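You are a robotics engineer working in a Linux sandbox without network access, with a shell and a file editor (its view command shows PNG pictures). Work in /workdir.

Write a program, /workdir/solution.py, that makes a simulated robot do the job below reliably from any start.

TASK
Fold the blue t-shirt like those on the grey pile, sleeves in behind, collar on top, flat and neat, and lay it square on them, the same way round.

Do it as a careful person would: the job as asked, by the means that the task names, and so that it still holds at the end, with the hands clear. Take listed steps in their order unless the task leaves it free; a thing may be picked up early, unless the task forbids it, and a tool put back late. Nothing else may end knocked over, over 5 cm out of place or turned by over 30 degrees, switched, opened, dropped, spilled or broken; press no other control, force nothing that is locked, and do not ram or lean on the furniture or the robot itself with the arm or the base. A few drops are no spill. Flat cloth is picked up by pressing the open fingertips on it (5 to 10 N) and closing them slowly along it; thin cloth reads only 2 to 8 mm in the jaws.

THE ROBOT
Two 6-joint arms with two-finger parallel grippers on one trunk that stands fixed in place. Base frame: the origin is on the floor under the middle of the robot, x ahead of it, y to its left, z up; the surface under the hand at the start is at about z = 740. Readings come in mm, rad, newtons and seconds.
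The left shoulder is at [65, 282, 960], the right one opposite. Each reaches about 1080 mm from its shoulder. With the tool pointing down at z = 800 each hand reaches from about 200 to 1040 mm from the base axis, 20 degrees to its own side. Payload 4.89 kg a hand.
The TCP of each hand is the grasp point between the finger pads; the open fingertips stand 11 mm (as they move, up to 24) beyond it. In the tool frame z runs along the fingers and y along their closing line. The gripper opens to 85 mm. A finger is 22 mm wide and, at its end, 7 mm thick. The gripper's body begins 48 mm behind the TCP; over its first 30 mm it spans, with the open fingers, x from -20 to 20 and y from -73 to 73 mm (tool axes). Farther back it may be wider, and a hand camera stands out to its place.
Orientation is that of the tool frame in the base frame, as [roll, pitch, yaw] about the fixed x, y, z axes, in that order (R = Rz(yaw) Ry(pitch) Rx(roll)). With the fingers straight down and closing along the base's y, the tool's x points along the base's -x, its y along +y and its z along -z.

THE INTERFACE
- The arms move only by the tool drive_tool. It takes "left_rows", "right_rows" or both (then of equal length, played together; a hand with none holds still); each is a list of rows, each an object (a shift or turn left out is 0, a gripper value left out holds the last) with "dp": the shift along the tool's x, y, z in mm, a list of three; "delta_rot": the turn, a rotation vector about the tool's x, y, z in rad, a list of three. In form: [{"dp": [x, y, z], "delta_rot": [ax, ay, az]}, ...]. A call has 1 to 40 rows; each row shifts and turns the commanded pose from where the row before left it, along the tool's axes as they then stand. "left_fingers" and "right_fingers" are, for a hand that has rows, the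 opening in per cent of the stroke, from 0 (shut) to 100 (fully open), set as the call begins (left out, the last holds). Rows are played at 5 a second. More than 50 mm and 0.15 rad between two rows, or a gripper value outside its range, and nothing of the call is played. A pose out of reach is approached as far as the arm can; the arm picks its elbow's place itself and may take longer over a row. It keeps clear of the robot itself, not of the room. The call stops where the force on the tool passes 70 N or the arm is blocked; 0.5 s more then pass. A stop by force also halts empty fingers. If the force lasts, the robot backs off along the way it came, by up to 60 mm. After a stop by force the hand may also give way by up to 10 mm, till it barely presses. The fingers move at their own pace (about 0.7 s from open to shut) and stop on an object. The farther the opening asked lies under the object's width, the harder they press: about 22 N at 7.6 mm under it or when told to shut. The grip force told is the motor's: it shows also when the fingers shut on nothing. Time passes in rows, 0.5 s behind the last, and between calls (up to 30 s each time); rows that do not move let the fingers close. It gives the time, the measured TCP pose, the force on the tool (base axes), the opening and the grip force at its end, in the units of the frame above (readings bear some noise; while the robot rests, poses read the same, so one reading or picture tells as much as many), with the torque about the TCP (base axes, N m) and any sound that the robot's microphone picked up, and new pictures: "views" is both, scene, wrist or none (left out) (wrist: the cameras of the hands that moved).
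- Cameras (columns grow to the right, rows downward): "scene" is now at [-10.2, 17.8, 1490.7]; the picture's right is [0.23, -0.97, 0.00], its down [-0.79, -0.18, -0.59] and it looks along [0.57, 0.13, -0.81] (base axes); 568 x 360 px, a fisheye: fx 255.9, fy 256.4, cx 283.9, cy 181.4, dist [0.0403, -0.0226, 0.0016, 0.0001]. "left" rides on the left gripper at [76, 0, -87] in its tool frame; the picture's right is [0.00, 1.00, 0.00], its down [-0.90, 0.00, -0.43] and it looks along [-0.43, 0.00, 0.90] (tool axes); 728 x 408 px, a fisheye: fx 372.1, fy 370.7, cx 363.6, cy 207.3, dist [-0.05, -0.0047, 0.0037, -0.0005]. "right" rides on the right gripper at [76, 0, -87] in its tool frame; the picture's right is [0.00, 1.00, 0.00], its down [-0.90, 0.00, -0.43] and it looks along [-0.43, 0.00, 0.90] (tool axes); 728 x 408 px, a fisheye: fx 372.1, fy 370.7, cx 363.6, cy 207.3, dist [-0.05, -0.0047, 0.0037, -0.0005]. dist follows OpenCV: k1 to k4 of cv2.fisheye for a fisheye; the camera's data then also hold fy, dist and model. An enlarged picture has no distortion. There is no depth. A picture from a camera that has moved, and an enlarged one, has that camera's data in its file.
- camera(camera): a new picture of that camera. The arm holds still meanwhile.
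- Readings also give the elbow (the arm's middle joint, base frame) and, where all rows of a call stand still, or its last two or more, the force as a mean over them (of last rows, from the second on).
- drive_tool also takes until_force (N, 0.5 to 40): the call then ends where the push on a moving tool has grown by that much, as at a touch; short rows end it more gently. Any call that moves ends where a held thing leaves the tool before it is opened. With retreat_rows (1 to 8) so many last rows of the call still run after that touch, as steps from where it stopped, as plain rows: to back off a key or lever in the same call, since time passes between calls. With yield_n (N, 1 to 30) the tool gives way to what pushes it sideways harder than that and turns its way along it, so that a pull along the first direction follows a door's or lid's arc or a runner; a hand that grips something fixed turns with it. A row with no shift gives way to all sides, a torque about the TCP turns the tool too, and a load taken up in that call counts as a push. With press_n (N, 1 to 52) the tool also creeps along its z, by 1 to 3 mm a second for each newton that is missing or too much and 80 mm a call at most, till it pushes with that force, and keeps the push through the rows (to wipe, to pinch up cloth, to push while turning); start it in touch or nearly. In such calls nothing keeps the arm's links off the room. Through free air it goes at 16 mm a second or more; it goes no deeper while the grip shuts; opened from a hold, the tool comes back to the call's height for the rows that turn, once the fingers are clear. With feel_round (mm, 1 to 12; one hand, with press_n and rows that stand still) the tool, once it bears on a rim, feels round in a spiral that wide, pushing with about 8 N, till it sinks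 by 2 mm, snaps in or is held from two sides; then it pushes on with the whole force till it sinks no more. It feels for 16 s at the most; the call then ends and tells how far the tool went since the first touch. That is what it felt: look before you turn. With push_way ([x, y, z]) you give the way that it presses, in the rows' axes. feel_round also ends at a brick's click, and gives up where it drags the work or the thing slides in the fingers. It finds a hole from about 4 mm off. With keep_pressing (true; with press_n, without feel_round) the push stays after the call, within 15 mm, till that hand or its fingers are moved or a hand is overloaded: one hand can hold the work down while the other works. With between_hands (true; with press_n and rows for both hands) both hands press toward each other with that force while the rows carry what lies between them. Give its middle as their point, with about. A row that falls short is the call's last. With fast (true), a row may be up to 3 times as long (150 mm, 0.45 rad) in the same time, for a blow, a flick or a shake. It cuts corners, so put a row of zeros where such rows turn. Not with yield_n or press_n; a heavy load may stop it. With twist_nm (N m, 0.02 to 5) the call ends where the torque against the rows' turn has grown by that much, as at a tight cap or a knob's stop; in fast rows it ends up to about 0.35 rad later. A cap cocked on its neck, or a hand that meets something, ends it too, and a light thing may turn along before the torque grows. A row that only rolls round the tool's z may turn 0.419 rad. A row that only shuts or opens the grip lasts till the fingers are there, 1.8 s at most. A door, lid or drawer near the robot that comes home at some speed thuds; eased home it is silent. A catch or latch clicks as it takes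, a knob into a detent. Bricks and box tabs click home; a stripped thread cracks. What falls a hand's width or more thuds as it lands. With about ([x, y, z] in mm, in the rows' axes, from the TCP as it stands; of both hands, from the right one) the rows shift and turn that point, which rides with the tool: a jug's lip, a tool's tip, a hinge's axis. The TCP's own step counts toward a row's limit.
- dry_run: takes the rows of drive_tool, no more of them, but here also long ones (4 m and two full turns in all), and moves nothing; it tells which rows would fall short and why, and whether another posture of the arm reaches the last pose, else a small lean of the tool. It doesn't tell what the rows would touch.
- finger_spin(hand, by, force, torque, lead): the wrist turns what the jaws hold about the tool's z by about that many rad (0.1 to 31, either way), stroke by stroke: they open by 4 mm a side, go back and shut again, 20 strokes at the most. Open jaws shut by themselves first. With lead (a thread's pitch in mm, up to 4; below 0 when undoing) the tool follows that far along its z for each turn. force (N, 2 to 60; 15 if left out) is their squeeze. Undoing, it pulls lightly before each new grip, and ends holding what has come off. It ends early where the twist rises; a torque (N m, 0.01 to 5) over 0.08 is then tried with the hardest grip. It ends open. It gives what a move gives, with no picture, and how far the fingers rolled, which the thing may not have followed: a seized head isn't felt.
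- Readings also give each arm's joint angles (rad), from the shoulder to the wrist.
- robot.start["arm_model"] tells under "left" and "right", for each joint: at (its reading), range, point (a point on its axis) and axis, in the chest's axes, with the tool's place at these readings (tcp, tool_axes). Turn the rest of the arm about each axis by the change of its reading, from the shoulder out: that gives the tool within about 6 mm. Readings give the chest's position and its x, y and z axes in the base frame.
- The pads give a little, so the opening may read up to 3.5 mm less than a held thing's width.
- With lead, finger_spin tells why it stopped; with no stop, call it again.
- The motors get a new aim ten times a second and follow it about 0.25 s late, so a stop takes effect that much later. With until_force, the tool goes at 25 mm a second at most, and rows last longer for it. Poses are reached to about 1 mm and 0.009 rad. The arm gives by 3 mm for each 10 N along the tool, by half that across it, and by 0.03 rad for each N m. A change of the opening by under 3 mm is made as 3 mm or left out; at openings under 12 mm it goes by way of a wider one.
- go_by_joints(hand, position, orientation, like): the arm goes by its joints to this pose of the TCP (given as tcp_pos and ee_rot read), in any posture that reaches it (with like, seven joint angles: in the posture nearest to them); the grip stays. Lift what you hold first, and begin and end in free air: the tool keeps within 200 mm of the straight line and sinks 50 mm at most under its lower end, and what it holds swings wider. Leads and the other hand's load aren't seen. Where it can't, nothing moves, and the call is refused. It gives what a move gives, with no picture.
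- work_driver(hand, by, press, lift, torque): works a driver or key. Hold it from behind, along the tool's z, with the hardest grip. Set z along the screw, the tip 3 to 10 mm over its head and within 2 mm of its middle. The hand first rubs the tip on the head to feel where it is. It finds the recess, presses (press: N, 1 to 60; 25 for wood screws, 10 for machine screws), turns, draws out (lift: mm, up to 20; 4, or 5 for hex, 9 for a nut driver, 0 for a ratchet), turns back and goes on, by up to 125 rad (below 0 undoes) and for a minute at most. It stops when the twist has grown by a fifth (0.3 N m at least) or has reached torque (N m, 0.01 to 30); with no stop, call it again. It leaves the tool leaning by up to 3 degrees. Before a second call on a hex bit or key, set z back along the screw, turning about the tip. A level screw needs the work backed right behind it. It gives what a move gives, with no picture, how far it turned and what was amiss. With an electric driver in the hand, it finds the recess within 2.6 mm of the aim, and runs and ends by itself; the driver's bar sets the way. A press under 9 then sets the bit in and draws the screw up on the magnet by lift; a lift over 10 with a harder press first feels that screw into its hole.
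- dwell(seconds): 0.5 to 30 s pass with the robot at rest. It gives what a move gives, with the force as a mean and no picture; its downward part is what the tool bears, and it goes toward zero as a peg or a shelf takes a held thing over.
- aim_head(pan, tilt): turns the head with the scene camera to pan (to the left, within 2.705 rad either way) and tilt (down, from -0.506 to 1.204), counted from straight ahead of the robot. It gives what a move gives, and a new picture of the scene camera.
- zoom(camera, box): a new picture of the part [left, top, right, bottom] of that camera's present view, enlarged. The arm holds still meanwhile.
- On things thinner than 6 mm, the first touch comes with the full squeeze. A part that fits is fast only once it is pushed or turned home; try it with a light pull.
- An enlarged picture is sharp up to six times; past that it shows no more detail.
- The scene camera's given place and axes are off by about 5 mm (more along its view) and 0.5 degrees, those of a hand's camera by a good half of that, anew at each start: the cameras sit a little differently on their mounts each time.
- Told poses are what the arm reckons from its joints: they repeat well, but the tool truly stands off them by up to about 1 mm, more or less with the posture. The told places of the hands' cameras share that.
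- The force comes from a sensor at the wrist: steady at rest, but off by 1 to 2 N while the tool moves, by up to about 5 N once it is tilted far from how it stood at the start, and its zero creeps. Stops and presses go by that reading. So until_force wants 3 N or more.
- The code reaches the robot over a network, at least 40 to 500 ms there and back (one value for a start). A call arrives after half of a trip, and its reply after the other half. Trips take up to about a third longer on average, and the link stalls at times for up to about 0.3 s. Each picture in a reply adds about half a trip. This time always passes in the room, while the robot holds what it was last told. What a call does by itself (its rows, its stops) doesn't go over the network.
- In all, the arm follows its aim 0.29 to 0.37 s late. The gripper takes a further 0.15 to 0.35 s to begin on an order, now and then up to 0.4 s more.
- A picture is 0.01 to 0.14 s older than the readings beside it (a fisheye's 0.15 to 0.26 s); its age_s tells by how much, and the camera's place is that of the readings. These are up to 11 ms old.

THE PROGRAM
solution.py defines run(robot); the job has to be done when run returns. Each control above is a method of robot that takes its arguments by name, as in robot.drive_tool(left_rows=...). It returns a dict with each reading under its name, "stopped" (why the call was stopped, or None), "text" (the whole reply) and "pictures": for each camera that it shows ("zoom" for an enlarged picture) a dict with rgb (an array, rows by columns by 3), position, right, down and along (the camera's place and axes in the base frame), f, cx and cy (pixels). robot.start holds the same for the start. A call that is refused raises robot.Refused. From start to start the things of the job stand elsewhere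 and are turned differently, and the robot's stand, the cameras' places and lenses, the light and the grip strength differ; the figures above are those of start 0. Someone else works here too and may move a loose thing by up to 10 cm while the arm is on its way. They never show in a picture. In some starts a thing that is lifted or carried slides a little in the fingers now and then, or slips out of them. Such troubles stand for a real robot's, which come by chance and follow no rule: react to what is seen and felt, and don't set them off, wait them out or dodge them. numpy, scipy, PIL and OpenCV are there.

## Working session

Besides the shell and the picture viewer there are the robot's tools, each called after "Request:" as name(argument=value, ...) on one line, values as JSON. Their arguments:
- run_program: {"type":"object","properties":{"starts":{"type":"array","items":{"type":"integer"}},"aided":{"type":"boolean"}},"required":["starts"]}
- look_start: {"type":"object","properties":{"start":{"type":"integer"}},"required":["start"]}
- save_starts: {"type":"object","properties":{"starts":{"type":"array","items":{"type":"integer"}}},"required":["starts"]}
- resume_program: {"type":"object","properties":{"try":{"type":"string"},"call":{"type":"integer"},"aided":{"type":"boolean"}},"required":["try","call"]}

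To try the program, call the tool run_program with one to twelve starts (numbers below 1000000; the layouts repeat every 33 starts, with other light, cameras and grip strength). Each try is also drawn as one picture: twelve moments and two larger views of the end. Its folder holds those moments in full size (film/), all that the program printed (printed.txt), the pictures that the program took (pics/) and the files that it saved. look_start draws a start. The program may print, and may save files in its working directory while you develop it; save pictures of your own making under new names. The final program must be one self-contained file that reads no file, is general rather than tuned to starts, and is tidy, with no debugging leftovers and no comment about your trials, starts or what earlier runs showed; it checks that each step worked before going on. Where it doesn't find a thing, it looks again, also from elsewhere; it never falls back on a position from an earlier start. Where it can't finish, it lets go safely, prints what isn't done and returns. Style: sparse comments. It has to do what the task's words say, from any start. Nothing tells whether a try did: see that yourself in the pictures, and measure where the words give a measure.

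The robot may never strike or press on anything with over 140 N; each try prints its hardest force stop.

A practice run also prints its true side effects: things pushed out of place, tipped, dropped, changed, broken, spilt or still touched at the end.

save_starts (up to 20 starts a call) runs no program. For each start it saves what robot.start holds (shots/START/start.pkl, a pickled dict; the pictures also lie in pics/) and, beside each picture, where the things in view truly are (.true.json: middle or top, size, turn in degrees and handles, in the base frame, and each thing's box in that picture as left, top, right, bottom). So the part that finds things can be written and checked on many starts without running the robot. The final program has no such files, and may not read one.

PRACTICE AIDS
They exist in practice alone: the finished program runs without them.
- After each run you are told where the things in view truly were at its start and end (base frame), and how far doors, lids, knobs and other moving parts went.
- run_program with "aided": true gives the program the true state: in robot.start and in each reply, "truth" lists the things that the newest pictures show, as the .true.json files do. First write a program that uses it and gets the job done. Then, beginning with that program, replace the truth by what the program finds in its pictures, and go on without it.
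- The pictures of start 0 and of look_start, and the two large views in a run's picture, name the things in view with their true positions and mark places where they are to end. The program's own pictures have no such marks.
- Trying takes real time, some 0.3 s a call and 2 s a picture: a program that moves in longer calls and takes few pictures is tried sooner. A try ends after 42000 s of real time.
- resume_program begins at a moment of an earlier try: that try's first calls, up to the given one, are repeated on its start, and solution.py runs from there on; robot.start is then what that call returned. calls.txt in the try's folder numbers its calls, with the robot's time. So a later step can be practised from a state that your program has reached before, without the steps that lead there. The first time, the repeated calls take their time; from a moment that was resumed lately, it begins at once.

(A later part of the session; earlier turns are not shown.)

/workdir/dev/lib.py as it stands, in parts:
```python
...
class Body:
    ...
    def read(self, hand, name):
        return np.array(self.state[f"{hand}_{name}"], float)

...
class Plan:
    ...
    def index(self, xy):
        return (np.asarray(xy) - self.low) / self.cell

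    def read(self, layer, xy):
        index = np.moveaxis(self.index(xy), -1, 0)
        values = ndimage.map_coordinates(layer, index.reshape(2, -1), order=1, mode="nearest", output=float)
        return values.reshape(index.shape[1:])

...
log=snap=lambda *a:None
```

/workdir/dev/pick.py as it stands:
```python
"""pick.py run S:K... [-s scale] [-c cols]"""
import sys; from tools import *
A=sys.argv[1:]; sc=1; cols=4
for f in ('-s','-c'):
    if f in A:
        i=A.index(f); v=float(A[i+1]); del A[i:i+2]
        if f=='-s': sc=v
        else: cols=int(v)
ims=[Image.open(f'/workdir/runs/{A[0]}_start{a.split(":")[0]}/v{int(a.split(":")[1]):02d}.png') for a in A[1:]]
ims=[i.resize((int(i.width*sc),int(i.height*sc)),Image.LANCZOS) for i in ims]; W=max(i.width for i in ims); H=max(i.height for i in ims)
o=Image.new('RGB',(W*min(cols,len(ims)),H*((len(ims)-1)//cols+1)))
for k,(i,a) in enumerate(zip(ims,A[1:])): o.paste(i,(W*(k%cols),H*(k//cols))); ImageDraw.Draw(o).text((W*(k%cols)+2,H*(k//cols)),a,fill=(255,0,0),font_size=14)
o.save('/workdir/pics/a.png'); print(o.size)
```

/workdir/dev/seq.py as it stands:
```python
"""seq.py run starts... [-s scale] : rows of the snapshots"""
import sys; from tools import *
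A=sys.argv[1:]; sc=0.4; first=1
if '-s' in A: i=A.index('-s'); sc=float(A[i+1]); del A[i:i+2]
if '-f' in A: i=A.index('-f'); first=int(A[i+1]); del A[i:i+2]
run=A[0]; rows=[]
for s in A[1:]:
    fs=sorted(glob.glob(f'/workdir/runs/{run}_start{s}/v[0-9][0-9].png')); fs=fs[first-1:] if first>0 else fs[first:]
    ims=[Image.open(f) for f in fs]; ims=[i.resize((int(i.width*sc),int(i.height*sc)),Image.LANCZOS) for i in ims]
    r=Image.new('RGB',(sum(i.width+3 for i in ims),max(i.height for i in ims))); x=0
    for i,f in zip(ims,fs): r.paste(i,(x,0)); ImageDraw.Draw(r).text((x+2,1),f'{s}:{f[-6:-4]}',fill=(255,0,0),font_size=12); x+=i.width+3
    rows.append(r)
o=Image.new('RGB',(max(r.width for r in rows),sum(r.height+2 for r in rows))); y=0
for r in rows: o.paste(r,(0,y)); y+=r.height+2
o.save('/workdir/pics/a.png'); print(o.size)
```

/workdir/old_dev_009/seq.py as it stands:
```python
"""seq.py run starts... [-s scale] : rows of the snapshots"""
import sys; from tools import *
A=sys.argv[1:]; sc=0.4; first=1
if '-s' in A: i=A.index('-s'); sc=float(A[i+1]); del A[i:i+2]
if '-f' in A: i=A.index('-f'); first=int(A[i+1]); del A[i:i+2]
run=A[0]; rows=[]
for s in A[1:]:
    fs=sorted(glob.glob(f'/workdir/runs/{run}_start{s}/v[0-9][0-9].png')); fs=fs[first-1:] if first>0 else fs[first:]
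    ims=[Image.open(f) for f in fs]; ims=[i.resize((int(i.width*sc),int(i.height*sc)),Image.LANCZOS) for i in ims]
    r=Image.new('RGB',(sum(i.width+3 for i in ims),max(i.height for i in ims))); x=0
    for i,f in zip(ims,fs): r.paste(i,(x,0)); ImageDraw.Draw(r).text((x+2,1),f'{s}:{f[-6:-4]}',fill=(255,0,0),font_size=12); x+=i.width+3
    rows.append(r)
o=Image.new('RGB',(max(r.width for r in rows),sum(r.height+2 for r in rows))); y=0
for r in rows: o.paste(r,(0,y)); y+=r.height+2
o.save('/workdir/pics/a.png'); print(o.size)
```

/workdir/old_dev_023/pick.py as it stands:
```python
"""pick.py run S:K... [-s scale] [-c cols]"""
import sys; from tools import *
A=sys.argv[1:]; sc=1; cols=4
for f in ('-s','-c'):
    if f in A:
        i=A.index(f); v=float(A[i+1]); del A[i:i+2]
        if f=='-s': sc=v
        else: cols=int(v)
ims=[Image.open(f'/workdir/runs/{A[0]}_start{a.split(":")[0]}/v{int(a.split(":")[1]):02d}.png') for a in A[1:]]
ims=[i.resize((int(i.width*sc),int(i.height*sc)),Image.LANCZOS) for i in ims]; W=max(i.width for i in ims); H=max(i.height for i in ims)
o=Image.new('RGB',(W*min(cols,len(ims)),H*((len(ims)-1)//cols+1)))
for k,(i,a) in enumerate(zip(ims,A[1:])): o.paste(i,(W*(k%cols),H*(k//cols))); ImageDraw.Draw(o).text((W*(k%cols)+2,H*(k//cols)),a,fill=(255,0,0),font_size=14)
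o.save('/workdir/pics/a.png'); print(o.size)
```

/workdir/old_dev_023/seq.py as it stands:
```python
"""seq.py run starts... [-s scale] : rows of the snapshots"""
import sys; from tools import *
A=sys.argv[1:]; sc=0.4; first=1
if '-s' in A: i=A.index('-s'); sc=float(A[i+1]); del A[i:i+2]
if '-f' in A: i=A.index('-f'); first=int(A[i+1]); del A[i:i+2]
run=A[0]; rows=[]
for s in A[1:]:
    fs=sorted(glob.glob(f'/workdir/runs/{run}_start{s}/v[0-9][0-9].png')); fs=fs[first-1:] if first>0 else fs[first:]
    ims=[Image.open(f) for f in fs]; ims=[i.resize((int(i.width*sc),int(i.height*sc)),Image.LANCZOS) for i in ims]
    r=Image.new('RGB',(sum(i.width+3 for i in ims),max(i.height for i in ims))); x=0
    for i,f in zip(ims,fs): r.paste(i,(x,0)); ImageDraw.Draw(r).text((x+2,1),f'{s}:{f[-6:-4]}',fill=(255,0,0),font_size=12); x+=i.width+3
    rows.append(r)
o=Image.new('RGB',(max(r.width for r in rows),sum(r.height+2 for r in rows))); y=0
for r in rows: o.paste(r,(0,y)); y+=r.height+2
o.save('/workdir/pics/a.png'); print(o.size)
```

View /workdir/pics/a.png

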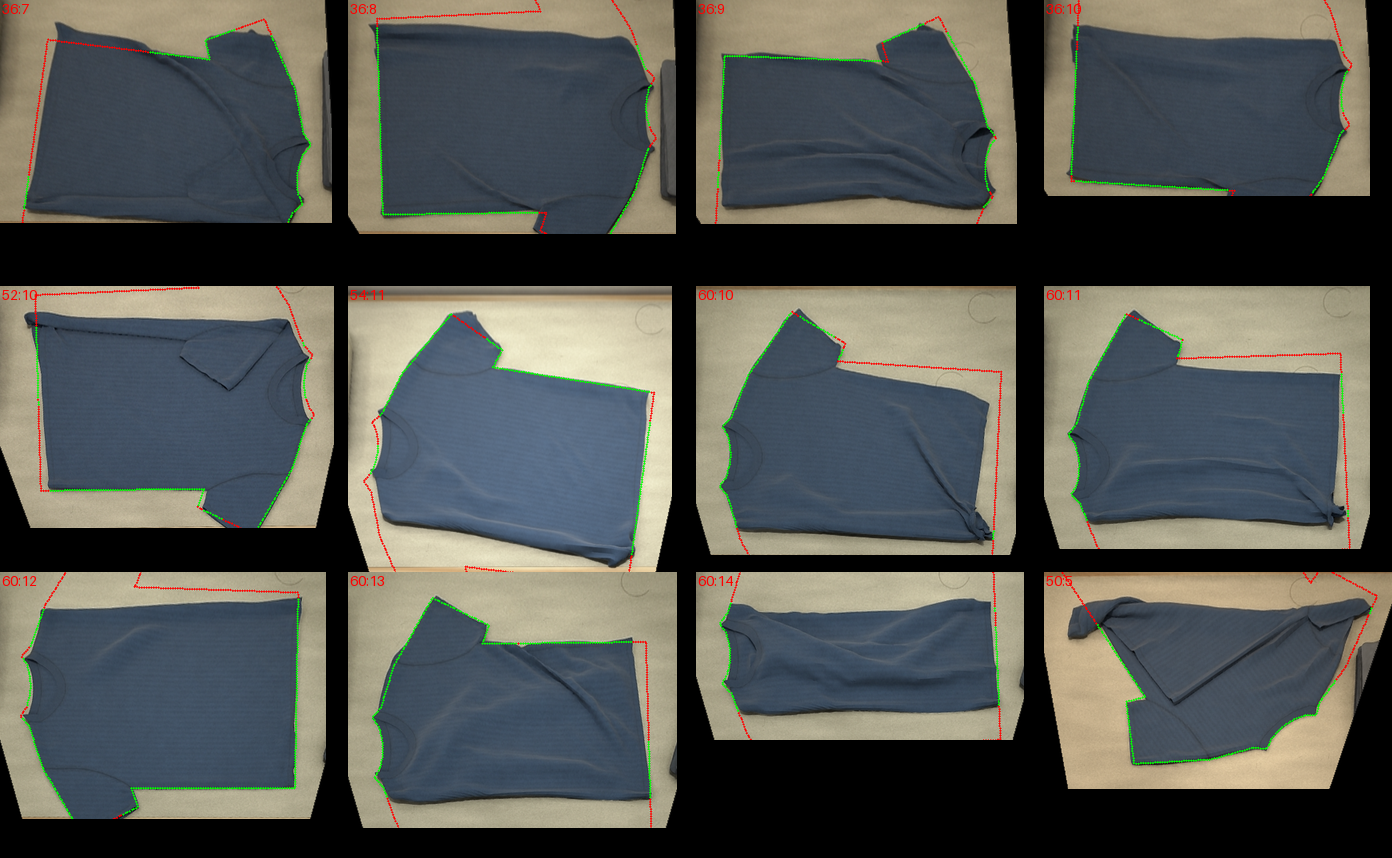

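```bash
cd /workdir/dev && cat sides.py; python sides.py 023 025 2>&1 | cut -c1-260
```

```text
"""sides.py runs: each side lay: holds, jaw widths, result"""
import sys,re,ast,glob,numpy as np
for run in sys.argv[1:]:
  for d in sorted(glob.glob(f'/workdir/runs/{run}_start*'),key=lambda d:int(d.split('start')[1])):
    cur=None;W={}
    for l in open(d+'/log.txt'):
        m=re.match(r'   side (\S+) flip (\S+) top (\S+) going (\S+) (.*)',l)
        if m: cur=dict(side=m[1],top=m[3],going=m[4],holds=ast.literal_eval(m[5]),w=[],res=[]); W={}
        m=re.match(r'    (left|right) \[(.*?)\] F .* w (\S+)',l)
        if m and cur and float(m[3])<16: W[m[1]]=m[3]
        if cur and l.startswith('   merit'): cur['m']=l.split()[1]
        if cur and l.startswith('   widths'):
            cur['res'].append(np.array(l[l.index('[')+1:l.index(']')].split(),int))
            if len(cur['res'])==2:
                r=min(cur['res'],key=np.sum)
                if cur['holds'][1][1]<200: print(d.split('start')[1],'FOLD going',cur['going'],'hold',cur['holds'][0][1],'w top/hem',W.get(cur['top']),W.get('left' if cur['top']=='right' else 'right'),cur['m'],r[[0,4,8,12,15]])
                elif '-a' in sys.argv: print(d.split('start')[1],'lay w',W.get(cur['top']),W.get('left' if cur['top']=='right' else 'right'),cur['m'],end=' | ')
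                cur=None
0 FOLD going 1.0 hold 145.0 w top/hem 4.0 4.0 0.49 [109  97 101 107 111]
0 FOLD going -1.0 hold 145.0 w top/hem 3.6 3.6 0.53 [113 108 110 112 119]
1 FOLD going -1.0 hold 145.0 w top/hem 3.2 3.2 0.62 [125 116 110 119 115]
2 FOLD going 1.0 hold 145.0 w top/hem 4.0 4.4 0.56 [129 114 109 130 139]
4 FOLD going -1.0 hold 145.0 w top/hem 4.3 3.1 0.65 [144 138 134 135 131]
6 FOLD going -1.0 hold 145.0 w top/hem 3.3 3.3 0.53 [136 124 120 125 127]
8 FOLD going 1.0 hold 145.0 w top/hem 5.2 5.2 0.55 [123 118 120 123 133]
9 FOLD going -1.0 hold 145.0 w top/hem 3.7 3.7 0.57 [117 110 108 113 109]
9 FOLD going 1.0 hold 145.0 w top/hem 3.7 2.3 0.37 [  0 102 259 243 116]
13 FOLD going 1.0 hold 145.0 w top/hem 3.2 2.8 0.59 [159 142 131 126 133]
13 FOLD going -1.0 hold 145.0 w top/hem 4.3 3.6 0.73 [135 126 131 132 132]
14 FOLD going 1.0 hold 145.0 w top/hem 3.5 4.1 0.59 [148 132 127 128 131]
30 FOLD going -1.0 hold 145.0 w top/hem 2.5 3.2 0.68 [126 123 119 117 115]
36 FOLD going -1.0 hold 150.0 w top/hem 4.1 2.9 0.56 [102  92 101 120 132]
36 FOLD going 1.0 hold 150.0 w top/hem 3.1 3.1 0.53 [173  80   6   0   0]
40 FOLD going -1.0 hold 150.0 w top/hem 3.2 4.0 0.65 [128 114 114 130 140]
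43 FOLD going 1.0 hold 150.0 w top/hem 3.6 3.1 0.58 [132 129 126 127 127]
44 FOLD going -1.0 hold 150.0 w top/hem 5.1 2.7 0.66 [152 137 128 144 149]
48 FOLD going 1.0 hold 150.0 w top/hem 3.6 4.0 0.6 [157 152 140 142 141]
48 FOLD going 1.0 hold 150.0 w top/hem 3.6 4.0 0.56 [151 140 135 140 151]
50 FOLD going -1.0 hold 150.0 w top/hem 3.5 3.5 0.67 [130 117 116 118 119]
52 FOLD going 1.0 hold 150.0 w top/hem 3.5 4.0 0.6 [163 154 140 136 134]
55 FOLD going -1.0 hold 150.0 w top/hem 4.7 3.6 0.7 [152 145 143 140 138]
57 FOLD going -1.0 hold 150.0 w top/hem 4.0 3.2 0.67 [141 132 133 131 133]
60 FOLD going -1.0 hold 150.0 w top/hem 3.2 4.0 0.56 [144 140 156 170 179]
60 FOLD going -1.0 hold 150.0 w top/hem 3.2 2.0 0.67 [137 132 130 144 148]
64 FOLD going 1.0 hold 150.0 w top/hem 3.6 3.2 0.54 [138 115 113 131 146]
```

```bash
cd /workdir/dev && cat > tucks.py <<'E'
"""tucks.py runs: widths before and after the second fold"""
import sys,re,glob,numpy as np
for run in sys.argv[1:]:
  for d in sorted(glob.glob(f'/workdir/runs/{run}_start*'),key=lambda d:int(d.split('start')[1])):
    W=[];t=None
    for l in open(d+'/log.txt'):
        if l.startswith('   widths'):
            W.append(np.array(l[l.index('[')+1:l.index(']')].split(),int))
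            if t and len(W)==t+2:
                k=int(W[t-1].sum()<W[t-2].sum()); i=[0,2,4,8,12,15]
                print(d.split('/')[-1][:3],d.split('start')[1],'first',W[t-2+k][i],'->',W[t+k][i],'second',W[t+1-k][i],'sum',(W[t]+W[t+1])[i],tk); t=None
        if l.startswith('   tuck'): t=len(W); tk=' '.join(l.replace('[',' ').replace(']',' ').split()[1:5])
E
python tucks.py 023 025; python seq.py 025 43 44 48 50 52 55 57 60 64 40 -s 0.1 >/dev/null; python pick.py 025 43:9 44:18 48:9 50:17 52:17 55:8 57:11 40:13 64:8 52:16 55:7 57:10 -s 0.8 -c 4
```

```text
023 0 first [113 112 108 110 112 119] -> [112 113 111 114 116 120] second [151 147 144 142 141 141] sum [263 260 255 256 257 261] 644.24 391.12 657.96 -219.21
023 1 first [125 122 116 110 119 115] -> [146 141 137 132 141 136] second [126 123 120 120 126 130] sum [272 264 257 252 267 266] 657.22 -643.15 649.05 -30.24
023 2 first [129 117 114 109 130 139] -> [133 124 121 117 127 128] second [141 137 131 139 137 138] sum [274 261 252 256 264 266] 439.59 466.08 440.19 -149.85
023 4 first [144 141 138 134 135 131] -> [142 138 135 129 126 127] second [133 135 137 141 147 155] sum [275 273 272 270 273 282] 755.61 -155.14 748.82 457.09
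023 6 first [136 132 124 120 125 127] -> [149 147 144 144 148 154] second [138 127 119 112 117 118] sum [287 274 263 256 265 272] 669.22 496.55 658.56 -118.79
023 8 first [123 117 118 120 123 133] -> [115 117 119 122 120 125] second [139 137 131 130 124 125] sum [254 254 250 252 244 250] 492.65 410.05 497.48 -202.29
023 13 first [135 131 126 131 132 132] -> [142 141 137 141 150 148] second [152 144 139 134 124 126] sum [294 285 276 275 274 274] 809.73 376.75 797.51 -249.22
023 14 first [148 140 132 127 128 131] -> [139 136 132 126 123 120] second [123 121 117 120 130 129] sum [262 257 249 246 253 249] 496.04 497.79 497.27 -124.53
023 30 first [126 126 123 119 117 115] -> [133 135 130 131 128 128] second [145 139 136 133 132 137] sum [278 274 266 264 260 265] 859.38 -0.58 858.89 616.31
025 40 first [128 121 114 114 130 140] -> [131 130 127 129 133 138] second [136 130 127 129 124 122] sum [267 260 254 258 257 260] 654.69 -238.56 637.41 371.63
025 43 first [132 130 129 126 127 127] -> [132 134 137 138 135 148] second [125 120 114 112 113 108] sum [257 254 251 250 248 256] 456.97 -257.93 466.39 369.03
025 44 first [152 147 137 128 144 149] -> [148 147 142 146 166 174] second [123 110 100  96  98 100] sum [271 257 242 242 264 274] 649.32 403.68 641.38 -222.1
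025 48 first [157 153 152 140 142 141] -> [155 151 149 144 148 147] second [117 115 115 116 114 115] sum [272 266 264 260 262 262] 646.9 -202.12 650.07 426.17
025 48 first [151 143 140 135 140 151] -> [150 138 136 130 137 137] second [116 114 110 111 116 126] sum [266 252 246 241 253 263] 652.71 445.24 656.82 -183.89
025 50 first [130 126 117 116 118 119] -> [135 131 125 132 135 134] second [143 133 130 129 127 132] sum [278 264 255 261 262 266] 642.8 342.14 641.47 -272.14
025 52 first [163 158 154 140 136 134] -> [172 167 169 162 155 164] second [101  98  97  96 101 106] sum [273 265 266 258 256 270] 511.19 -227.17 517.77 395.23
025 55 first [152 147 145 143 140 138] -> [156 151 145 137 131 131] second [119 118 120 117 132 140] sum [275 269 265 254 263 271] 743.33 -99.11 741.4 536.27
025 57 first [141 138 132 133 131 133] -> [160 157 152 151 154 150] second [106  99  97 101 102 104] sum [266 256 249 252 256 254] 636.26 500.12 645.35 -121.32
025 60 first [137 139 132 130 144 148] -> [149 151 146 153 162 158] second [122  99  97  95 111 117] sum [271 250 243 248 273 275] 737.9 385.71 746.94 -217.39
025 64 first [138 123 115 113 131 146] -> [144 131 127 121 132 143] second [124 121 113 115 113 118] sum [268 252 240 236 245 261] 663.58 104.51 674.97 -506.04
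(1336, 780)
```

View /workdir/pics/a.png

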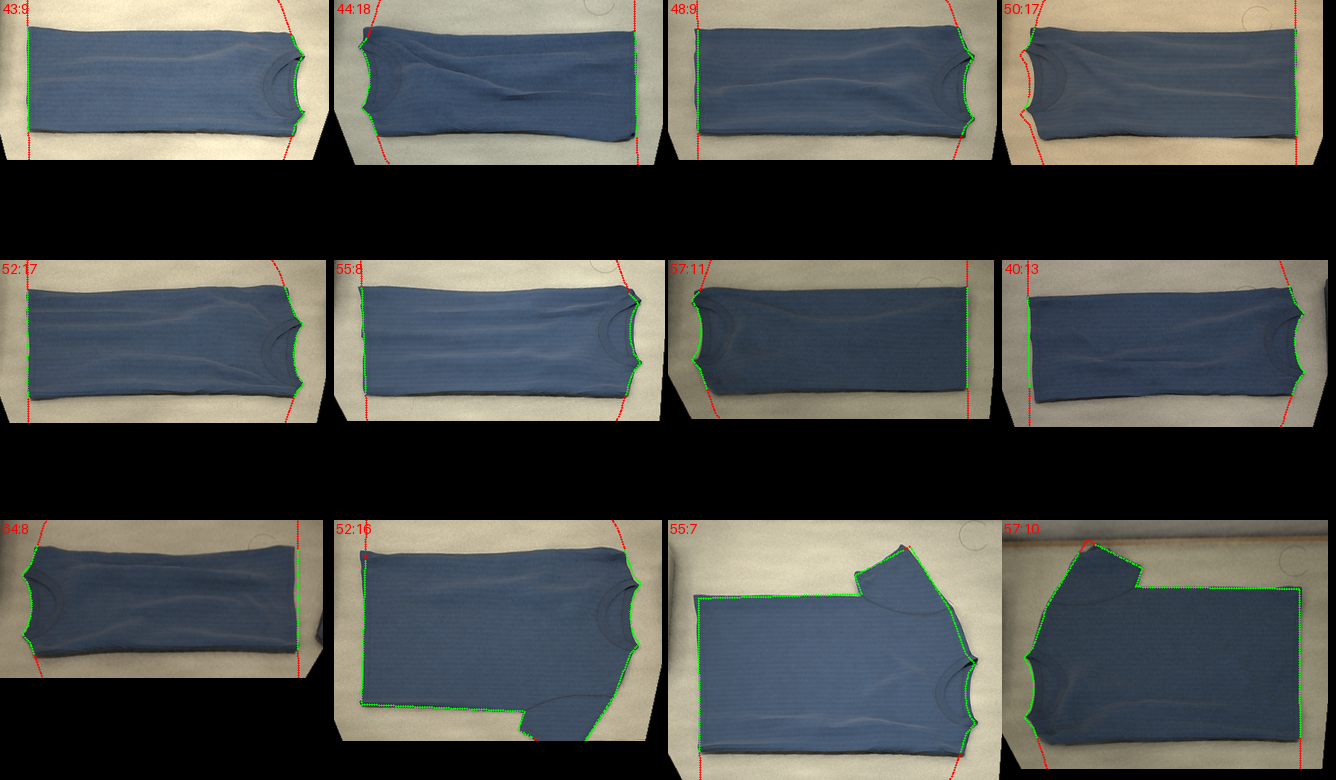

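```bash
cd /workdir/runs && grep -n -B22 -A14 "AGAIN stopped" 025_start50/log.txt | grep -v "^[0-9]*-    T" | cut -c1-250 | head -90; grep -B16 -A3 "AGAIN stopped" 025_start40/log.txt | grep -v "    T" | cut -c1-250
```

```text
179-    left [359.5, 369.6, 974.4] F [0.1, -0.1, -0.1] w 42.3 g 0.2
180-    right [362.5, -309.6, 974.1] F [0.1, -0.5, 0.0] w 42.0 g 0.0
182-   tip [3.03 1.56]
183-   tip [-2.76 -7.73]
184-#50 drive_tool {'left_rows': 10, 'right_rows': 10, 'fast': True} real 22/2424 clock 118.9
185-    left [362.9, 367.4, 772.0] F [0.3, 0.1, -0.9] w 42.3 g 0.1
186-    right [360.3, -317.0, 770.1] F [-0.3, -0.4, 0.6] w 42.0 g 0.1
188-#51 drive_tool {'left_rows': 3, 'right_rows': 3, 'press_n': 9.0} real 42/2466 clock 120.4
189-    left [362.4, 368.6, 764.0] F [0.2, -0.5, -0.3] w 42.3 g 0.0
190-    right [360.3, -317.0, 763.0] F [-0.5, 0.2, 0.7] w 42.0 g 0.1
192-#52 drive_tool {'left_rows': 3, 'right_rows': 3, 'press_n': 9.0} real 69/2535 clock 122.5
193-    left [361.6, 369.0, 764.2] F [-2.3, -1.2, 11.6] w 39.1 g 4.2
194-    right [360.6, -317.2, 762.3] F [-1.7, 0.0, 10.8] w 42.3 g 0.8
196-#53 drive_tool {'left_rows': 4, 'right_rows': 4, 'press_n': 9.0, 'left_fingers': 0, 'right_fingers': 0} real 55/2590 clock 124.1
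197-    left [364.1, 367.8, 766.7] F [0.3, -1.8, 7.4] w 3.5 g 22.4
198-    right [359.8, -316.7, 764.9] F [-0.6, 0.1, 1.4] w 3.5 g 22.7
199-    ! stopped in row 4 (left hand): the force on the tool passed its limit at 92 N (the readings are from after the stop); the commanded pose is now the measured one
201:AGAIN stopped in row 4 (left hand): the force on the tool passed its limit at 92 N (the readings are from after the stop); the commanded pose is now the measured one
202-#54 drive_tool {'left_rows': 10, 'right_rows': 10, 'views': 'scene', 'right_fingers': 70.59, 'left_fingers': 70.59, 'fast': True} real 99/2689 clock 128.0
203-    left [420.8, 378.7, 1271.2] F [-0.3, -0.1, -0.9] w 60.3 g 0.0
204-    right [378.7, -330.0, 1268.6] F [0.0, -0.1, -0.4] w 60.3 g 0.2
206-#55 zoom {'camera': 'scene', 'box': [138, 198, 377, 305]} real 1/2690 clock None
207-SNAP 7 look error [0. 0.]
208-SNAP 7 fit error [0. 0.]
209-   merit 0.54 area 93
210-   lay 1 -3 [825.   321.86] [ 825.   -448.14] back 560 lean 0.0 0.0 0.0 0.0 0.0 0.0 0.0 0.0
211-#56 drive_tool {'left_rows': 6, 'right_rows': 6, 'views': 'wrist', 'left_fingers': 49.41, 'right_fingers': 49.41, 'fast': True} real 3/2693 clock 130.8
212-    left [355.1, 369.8, 973.6] F [-0.4, -0.4, 0.0] w 42.3 g 0.0
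213-    right [363.5, -305.3, 974.3] F [-0.2, -0.5, 0.3] w 42.3 g 0.0
215-   tip [ 4.07 -2.36]
216-   tip [-3.15 -5.96]
217-#57 drive_tool {'left_rows': 10, 'right_rows': 10, 'fast': True} real 2/2696 clock 134.0
218-    left [360.6, 362.5, 772.1] F [0.4, -0.3, -0.3] w 42.3 g 0.1
219-    right [361.9, -309.6, 770.1] F [0.2, -0.4, 0.5] w 42.3 g 0.0
221-#58 drive_tool {'left_rows': 3, 'right_rows': 3, 'press_n': 9.0} real 21/2717 clock 135.5
222-    left [359.0, 363.6, 764.5] F [0.1, -0.2, -0.5] w 42.3 g 0.0
223-    right [361.0, -309.5, 762.7] F [0.1, -0.6, 0.1] w 42.3 g 0.0
225-#59 drive_tool {'left_rows': 3, 'right_rows': 3, 'press_n': 9.0} real 45/2762 clock 137.9
226-    left [359.2, 363.9, 763.4] F [-0.9, -4.0, 9.5] w 42.9 g 1.5
227-    right [360.7, -309.6, 762.8] F [-3.1, 0.3, 13.9] w 36.8 g 3.1
229-#60 drive_tool {'left_rows': 4, 'right_rows': 4, 'press_n': 9.0, 'left_fingers': 0, 'right_fingers': 0} real 43/2805 clock 139.5
230-    left [358.5, 364.0, 766.0] F [0.8, -0.8, -1.8] w 9.3 g 3.2
231-    right [361.4, -309.3, 764.5] F [0.5, 0.0, 2.0] w 4.1 g 22.5
232-    ! stopped in row 4 (right hand): the force on the tool passed its limit at 116 N (the readings are from after the stop); the commanded pose is now the measured one
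234:AGAIN stopped in row 4 (right hand): the force on the tool passed its limit at 116 N (the readings are from after the stop); the commanded pose is now the measured one
235-#61 drive_tool {'left_rows': 10, 'right_rows': 10, 'views': 'scene', 'right_fingers': 70.59, 'left_fingers': 70.59, 'fast': True} real 116/2921 clock 143.4
236-    left [418.5, 379.2, 1270.7] F [-0.3, 0.0, 0.1] w 60.9 g 0.0
237-    right [379.9, -330.1, 1268.9] F [-0.4, -0.2, -0.2] w 60.0 g 0.0
239-#62 zoom {'camera': 'scene', 'box': [138, 198, 374, 305]} real 1/2922 clock None
240-SNAP 8 look error [0. 0.]
241-SNAP 8 fit error [0. 0.]
242-   merit 0.54 area 92
243-   lay 1 -3 [825.   321.86] [ 825.   -448.14] back 560 lean 0.0 0.0 0.0 0.0 0.0 0.0 0.0 0.0
244-#63 drive_tool {'left_rows': 5, 'right_rows': 5, 'views': 'wrist', 'left_fingers': 49.41, 'right_fingers': 49.41, 'fast': True} real 3/2925 clock 146.0
245-    left [357.2, 371.3, 974.1] F [-0.2, -0.2, 0.1] w 41.5 g 0.0
246-    right [361.3, -300.7, 975.0] F [-0.6, -0.3, 0.7] w 42.0 g 0.0
248-   tip [ 1.16 -2.67]
249-   tip [-2.06 -6.1 ]
250-#64 drive_tool {'left_rows': 10, 'right_rows': 10, 'fast': True} real 3/2928 clock 149.2
251-    left [358.0, 362.9, 772.4] F [0.5, -0.2, -0.6] w 41.5 g 0.0
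252-    right [359.5, -308.8, 769.6] F [-0.5, -0.3, 0.9] w 42.0 g 0.1
254-#65 drive_tool {'left_rows': 3, 'right_rows': 3, 'press_n': 9.0} real 2/2929 clock 150.7
255-    left [358.9, 364.2, 764.1] F [0.8, -0.3, -0.3] w 41.5 g 0.2
256-    right [359.5, -308.0, 763.7] F [-0.4, -0.1, 0.1] w 42.0 g 0.2
258-#66 drive_tool {'left_rows': 3, 'right_rows': 3, 'press_n': 9.0} real 1/2930 clock 152.2
259-    left [359.0, 364.3, 763.8] F [0.2, -0.3, 9.7] w 42.3 g 1.1
260-    right [360.2, -308.2, 762.0] F [-1.3, 0.6, 12.9] w 42.9 g 1.4
262-#67 drive_tool {'left_rows': 4, 'right_rows': 4, 'press_n': 9.0, 'left_fingers': 0, 'right_fingers': 0} real 36/2966 clock 153.5
263-    left [359.8, 363.4, 766.0] F [2.2, -0.2, 1.7] w 4.1 g 22.8
264-    right [359.6, -307.9, 764.4] F [-0.5, -0.1, 1.2] w 4.1 g 22.8
265-    ! stopped in row 3 (left hand): the force on the tool passed its limit at 113 N (the readings are from after the stop); the commanded pose is now the measured one
267:AGAIN stopped in row 3 (left hand): the force on the tool passed its limit at 113 N (the readings are from after the stop); the commanded pose is now the measured one
268-#68 drive_tool {'left_rows': 10, 'right_rows': 10, 'views': 'scene', 'right_fingers': 70.59, 'left_fingers': 70.59, 'fast': True} real 87/3053 clock 157.2
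269-    left [419.1, 379.6, 1269.7] F [-0.2, 0.3, -0.4] w 60.3 g 0.1
270-    right [379.4, -329.7, 1270.4] F [-0.6, -0.6, -0.4] w 60.0 g 0.0
272-#69 zoom {'camera': 'scene', 'box': [138, 198, 375, 305]} real 1/3054 clock None
273-SNAP 9 look error [0. 0.]
274-SNAP 9 fit error [0. 0.]
275-   merit 0.54 area 92
276-   lay 1 -3 [825.   301.86] [ 825.   -468.14] back 560 lean 0.0 0.0 0.0 0.0 0.0 0.0 0.0 0.0
277-#70 drive_tool {'left_rows': 5, 'right_rows': 5, 'views': 'wrist', 'left_fingers': 49.41, 'right_fingers': 49.41, 'fast': True} real 3/3058 clock 159.8
278-    left [356.7, 368.6, 973.7] F [0.0, -0.1, -0.2] w 42.3 g 0.1
279-    right [359.3, -304.9, 973.8] F [-0.5, -0.6, -0.2] w 41.5 g 0.0
281-   tip [ 2.17 -2.49]
282-   tip [-1.89 -0.44]
283-#71 drive_tool {'left_rows': 10, 'right_rows': 10, 'fast': True} real 3/3060 clock 162.9
284-    left [360.2, 361.2, 771.8] F [0.6, -0.2, -0.3] w 42.3 g 0.1
285-    right [359.0, -305.0, 769.9] F [-0.2, -0.6, 0.4] w 42.0 g 0.1
287-#72 drive_tool {'left_rows': 3, 'right_rows': 3, 'press_n': 9.0} real 1/3062 clock 164.5
288-    left [359.1, 362.4, 765.0] F [0.1, 0.0, -0.1] w 42.3 g 0.0
   tip [-0.31  1.73]
   tip [-8.56  5.2 ]
#28 drive_tool {'left_rows': 10, 'right_rows': 10, 'fast': True} real 35/1391 clock 66.7
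    left [344.6, 417.1, 773.1] F [-0.1, -0.8, -0.3] w 41.6 g 0.0
    right [393.0, -254.1, 769.6] F [-0.2, 0.0, 1.4] w 42.0 g 0.1
#29 drive_tool {'left_rows': 3, 'right_rows': 3, 'press_n': 9.0} real 59/1450 clock 68.1
    left [344.1, 414.5, 766.1] F [0.1, -0.8, 3.6] w 42.0 g 1.0
    right [392.1, -254.6, 766.6] F [-0.2, 0.6, 3.9] w 42.0 g 0.6
#30 drive_tool {'left_rows': 4, 'right_rows': 4, 'press_n': 9.0, 'left_fingers': 0, 'right_fingers': 0} real 288/1738 clock 74.0
    left [344.3, 415.5, 766.7] F [-0.1, -0.4, 1.5] w 4.0 g 7.0
    right [392.7, -254.1, 768.4] F [-1.0, -0.3, 4.4] w 7.2 g 15.6
    ! stopped in row 3 (left hand): the force on the tool passed its limit at 70 N (the readings are from after the stop); the commanded pose is now the measured one
AGAIN stopped in row 3 (left hand): the force on the tool passed its limit at 70 N (the readings are from after the stop); the commanded pose is now the measured one
#31 drive_tool {'left_rows': 10, 'right_rows': 10, 'views': 'scene', 'right_fingers': 70.59, 'left_fingers': 70.59, 'fast': True} real 70/1808 clock 76.8
    left [419.6, 378.6, 1269.2] F [-0.1, -0.2, 0.3] w 60.4 g 0.0
    right [378.9, -330.9, 1268.8] F [-0.1, 0.0, 0.0] w 60.4 g 0.0
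```

```bash
cd /workdir/runs && ls 025_start50 | tr '\n' ' ' | cut -c1-1500; ls 025_start50/film; sed -n 40,60p 025_start50/calls.txt | cut -c1-200; cat ../dev/tools.py
```

```text
c002_aim_head.pkl c003_aim_head.pkl c004_zoom.pkl c005_drive_tool.pkl c008_drive_tool.pkl c009_drive_tool.pkl c010_zoom.pkl c011_drive_tool.pkl c017_drive_tool.pkl c018_zoom.pkl c019_drive_tool.pkl c025_drive_tool.pkl c026_zoom.pkl c027_drive_tool.pkl c036_drive_tool.pkl c037_zoom.pkl c038_zoom.pkl c039_drive_tool.pkl c047_drive_tool.pkl c048_zoom.pkl c049_drive_tool.pkl c054_drive_tool.pkl c055_zoom.pkl c056_drive_tool.pkl c061_drive_tool.pkl c062_zoom.pkl c063_drive_tool.pkl c068_drive_tool.pkl c069_zoom.pkl c070_drive_tool.pkl c075_drive_tool.pkl c079_camera.pkl c080_zoom.pkl c081_drive_tool.pkl c087_drive_tool.pkl c088_zoom.pkl c089_drive_tool.pkl c095_drive_tool.pkl c096_zoom.pkl c097_drive_tool.pkl c106_drive_tool.pkl c107_zoom.pkl c108_zoom.pkl c109_drive_tool.pkl c117_drive_tool.pkl c118_zoom.pkl c119_zoom.pkl c120_drive_tool.pkl c128_drive_tool.pkl c129_zoom.pkl c130_zoom.pkl c131_drive_tool.pkl c138_drive_tool.pkl c139_zoom.pkl c140_zoom.pkl c141_drive_tool.pkl c146_drive_tool.pkl c148_drive_tool.pkl c149_zoom.pkl c151_drive_tool.pkl c156_drive_tool.pkl c158_drive_tool.pkl c159_zoom.pkl c160_drive_tool.pkl c161_drive_tool.pkl c164_drive_tool.pkl c165_drive_tool.pkl c167_drive_tool.pkl c172_drive_tool.pkl c174_drive_tool.pkl c175_zoom.pkl c178_drive_tool.pkl c179_drive_tool.pkl calls.txt film film.png log.txt pics printed.txt solution.py top.png v01.pkl v01.png v02.pkl v02.png v03.pkl v03.png v04.pkl v04.png v05.pkl v05.png v06.pkl v06.png v07.pkl v07.png v08.pkl v08
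00_0s.png
01_17s.png
02_47s.png
03_68s.png
04_109s.png
05_135s.png
06_175s.png
07_222s.png
08_302s.png
09_346s.png
10_425s.png
11_438s.png
40 94.6 s drive_tool
41 96.1 s drive_tool
42 97.6 s drive_tool
43 100.0 s drive_tool
44 101.2 s drive_tool
45 103.0 s drive_tool
46 109.3 s drive_tool
47 112.9 s drive_tool
48 113.3 s zoom
49 115.7 s drive_tool
50 118.9 s drive_tool
51 120.4 s drive_tool
52 122.5 s drive_tool
53 124.1 s drive_tool
54 128.0 s drive_tool
55 128.4 s zoom
56 130.8 s drive_tool
57 134.0 s drive_tool
58 135.5 s drive_tool
59 137.9 s drive_tool
60 139.5 s drive_tool
import json,pickle,glob,os,re,numpy as np,cv2
from PIL import Image,ImageDraw
np.set_printoptions(precision=2,suppress=True,linewidth=200)
def load(f):
    d=json.load(open(f.replace('.png','.json'))); d['rgb']=np.array(Image.open(f).convert('RGB')); return d
def start(s): return pickle.load(open(f'/workdir/shots/{s}/start.pkl','rb'))
def show(rgb): return np.ascontiguousarray(rgb[::-1,::-1])
def grid(ims,out,cols=4,labels=None):
    w=max(i.shape[1] for i in ims); H=max(i.shape[0] for i in ims); rows=(len(ims)+cols-1)//cols
    o=Image.new('RGB',(w*min(cols,len(ims)),H*rows))
    for k,i in enumerate(ims):
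        im=Image.fromarray(i if i.ndim==3 else np.dstack([i]*3))
        if labels: ImageDraw.Draw(im).text((3,3),str(labels[k]),fill=(255,0,0),font_size=14)
        o.paste(im,(w*(k%cols),H*(k//cols)))
    o.save(out)
XE={s:k for k,v in {200:(0,7,24,32),250:(1,2,6,10,17,20,25),300:(8,11,12,14,18,19,23,26),350:(28,),400:(4,9,16,22,27,29),450:(13,15,21),500:(3,31),550:(5,30)}.items() for s in v}
def calls(run,s,kind='*'):
    return [(int(os.path.basename(f)[1:4]),pickle.load(open(f,'rb'))) for f in sorted(glob.glob(f'/workdir/runs/{run}_start{s}/c[0-9][0-9][0-9]_{kind}.pkl'))]
```

```bash
cd /workdir/dev && cat > pins.py <<'E'
import sys,re,glob,numpy as np
R=[]
for d in sorted(glob.glob('/workdir/runs/0[12]*_start*')):
    try: L=open(d+'/log.txt').read().split('\n#')
    except: continue
    for i,c in enumerate(L):
        if 'press_n' in c.split('\n')[0] and "_fingers': 0" in c.split('\n')[0]:
            stop=re.search(r'stopped in row \d+ \((\w+) hand\).*?at (\d+) N',c)
            for h,p,F,w,g in re.findall(r'(left|right) \[(.*?)\] F \[(.*?)\] w (\S+) g (\S+)',c):
                p=np.array(eval(p)); r=np.hypot(p[0]-60,p[1]-(420 if h=='left' else -420))
                m=re.search(h+r' \[(.*?)\] F \[(.*?)\] w (\S+) g (\S+)',L[i-1])
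                R.append((r,int(stop[2]) if stop and stop[1]==h else 0,d.split('/')[-1],h,p.round(),float(m[4]) if m else 0,eval(m[2])[2] if m else 0,c.count(' F ')))
R.sort(key=lambda x:x[0])
for lo,hi in ((0,300),(300,330),(330,360),(360,400),(400,500),(500,700),(700,900),(900,1200)):
    s=[x for x in R if lo<=x[0]<hi]; print(lo,hi,len(s),'stops',[x[1] for x in s if x[1]],'g>2.5',sum(x[5]>2.5 for x in s),'Fz',np.round(np.percentile([x[6] for x in s],[10,50,90]),1) if s else '')
for x in R:
    if x[1] or x[0]<345: print(round(x[0]),*x[1:])
E
python pins.py; grep -l "stopped in" ../runs/0[12]*/log.txt | xargs grep -c "stopped in row.*limit" | tr '\n' ' '
```

```text
0 300 11 stops [70] g>2.5 0 Fz [ 3.6  6.2 10.5]
300 330 13 stops [113, 92, 104, 116] g>2.5 2 Fz [ 5.5  9.7 12.6]
330 360 19 stops [] g>2.5 0 Fz [5.  6.1 8.5]
360 400 44 stops [] g>2.5 1 Fz [4.  6.4 9.1]
400 500 116 stops [] g>2.5 10 Fz [ 4.5  7.4 11.2]
500 700 290 stops [] g>2.5 39 Fz [ 5.   8.  10.8]
700 900 197 stops [] g>2.5 26 Fz [ 5.   7.8 10.7]
900 1200 39 stops [] g>2.5 2 Fz [3.6 5.9 8.7]
211 0 025_start40 left [270. 403. 769.] 2.0 11.4 2
264 0 023_start0 right [ 285. -558.  802.] 0.8 4.1 1
268 0 025_start50 left [322. 476. 766.] 1.5 10.5 2
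269 0 023_start8 left [317. 498. 769.] 1.6 9.5 2
280 0 025_start40 left [339. 409. 766.] 2.1 8.2 2
284 70 025_start40 left [344. 416. 767.] 1.0 3.6 2
285 0 025_start52 left [345. 420. 769.] 0.7 6.5 1
288 0 025_start50 left [323. 304. 771.] 0.5 3.5 1
293 0 010_start12 left [340. 507. 771.] 1.9 5.4 2
294 0 010_start2 left [348. 360. 768.] 0.4 6.2 1
294 0 025_start40 left [354. 409. 772.] 0.3 5.3 1
302 0 010_start6 left [325. 565. 767.] 0.4 5.5 2
304 0 025_start50 left [358. 364. 766.] 1.5 9.5 2
304 0 025_start50 left [358. 362. 767.] 0.6 9.8 2
305 113 025_start50 left [360. 363. 766.] 1.1 9.7 2
309 92 025_start50 left [364. 368. 767.] 4.2 11.6 2
311 0 023_start8 left [355. 519. 768.] 0.6 5.6 2
313 0 025_start43 left [372. 405. 766.] 0.7 7.4 1
317 0 025_start50 right [ 360. -317.  765.] 0.8 10.8 2
319 104 025_start50 right [ 357. -305.  764.] 1.2 10.3 2
320 0 025_start50 right [ 360. -308.  764.] 1.4 12.9 2
321 116 025_start50 right [ 361. -309.  764.] 3.1 13.9 2
324 0 023_start0 left [383. 444. 766.] 0.4 4.1 2
325 0 010_start8 left [369. 520. 766.] 0.7 6.4 2
333 0 023_start1 right [ 393. -416.  767.] 0.5 5.1 1
334 0 010_start19 left [380. 516. 766.] 0.8 5.9 2
336 0 025_start50 left [396. 414. 766.] 1.8 8.5 2
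337 0 025_start52 left [388. 494. 766.] 0.7 5.6 2
338 0 010_start0 left [376. 301. 766.] 0.8 6.1 2
343 0 023_start6 right [ 362. -258.  811.] 1.6 8.0 1
343 0 023_start8 left [385. 310. 768.] 0.8 6.1 1
344 0 023_start6 left [342. 618. 768.] 1.5 8.4 2
../runs/010_start0/log.txt:0 ../runs/010_start10/log.txt:0 ../runs/010_start12/log.txt:0 ../runs/010_start13/log.txt:0 ../runs/010_start14/log.txt:0 ../runs/010_start16/log.txt:0 ../runs/010_start19/log.txt:0 ../runs/010_start2/log.txt:0 ../runs/010_start4/log.txt:0 ../runs/010_start6/log.txt:0 ../runs/010_start8/log.txt:0 ../runs/010_start9/log.txt:0 ../runs/023_start0/log.txt:0 ../runs/023_start1/log.txt:0 ../runs/023_start13/log.txt:0 ../runs/023_start14/log.txt:0 ../runs/023_start16/log.txt:0 ../runs/023_start2/log.txt:0 ../runs/023_start30/log.txt:2 ../runs/023_start4/log.txt:0 ../runs/023_start5/log.txt:0 ../runs/023_start6/log.txt:0 ../runs/023_start8/log.txt:0 ../runs/023_start9/log.txt:0 ../runs/025_start36/log.txt:0 ../runs/025_start40/log.txt:2 ../runs/025_start43/log.txt:0 ../runs/025_start44/log.txt:4 ../runs/025_start48/log.txt:0 ../runs/025_start50/log.txt:9 ../runs/025_start52/log.txt:0 ../runs/025_start54/log.txt:0 ../runs/025_start55/log.txt:0 ../runs/025_start57/log.txt:0 ../runs/025_start60/log.txt:0 ../runs/025_start64/log.txt:0 
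```

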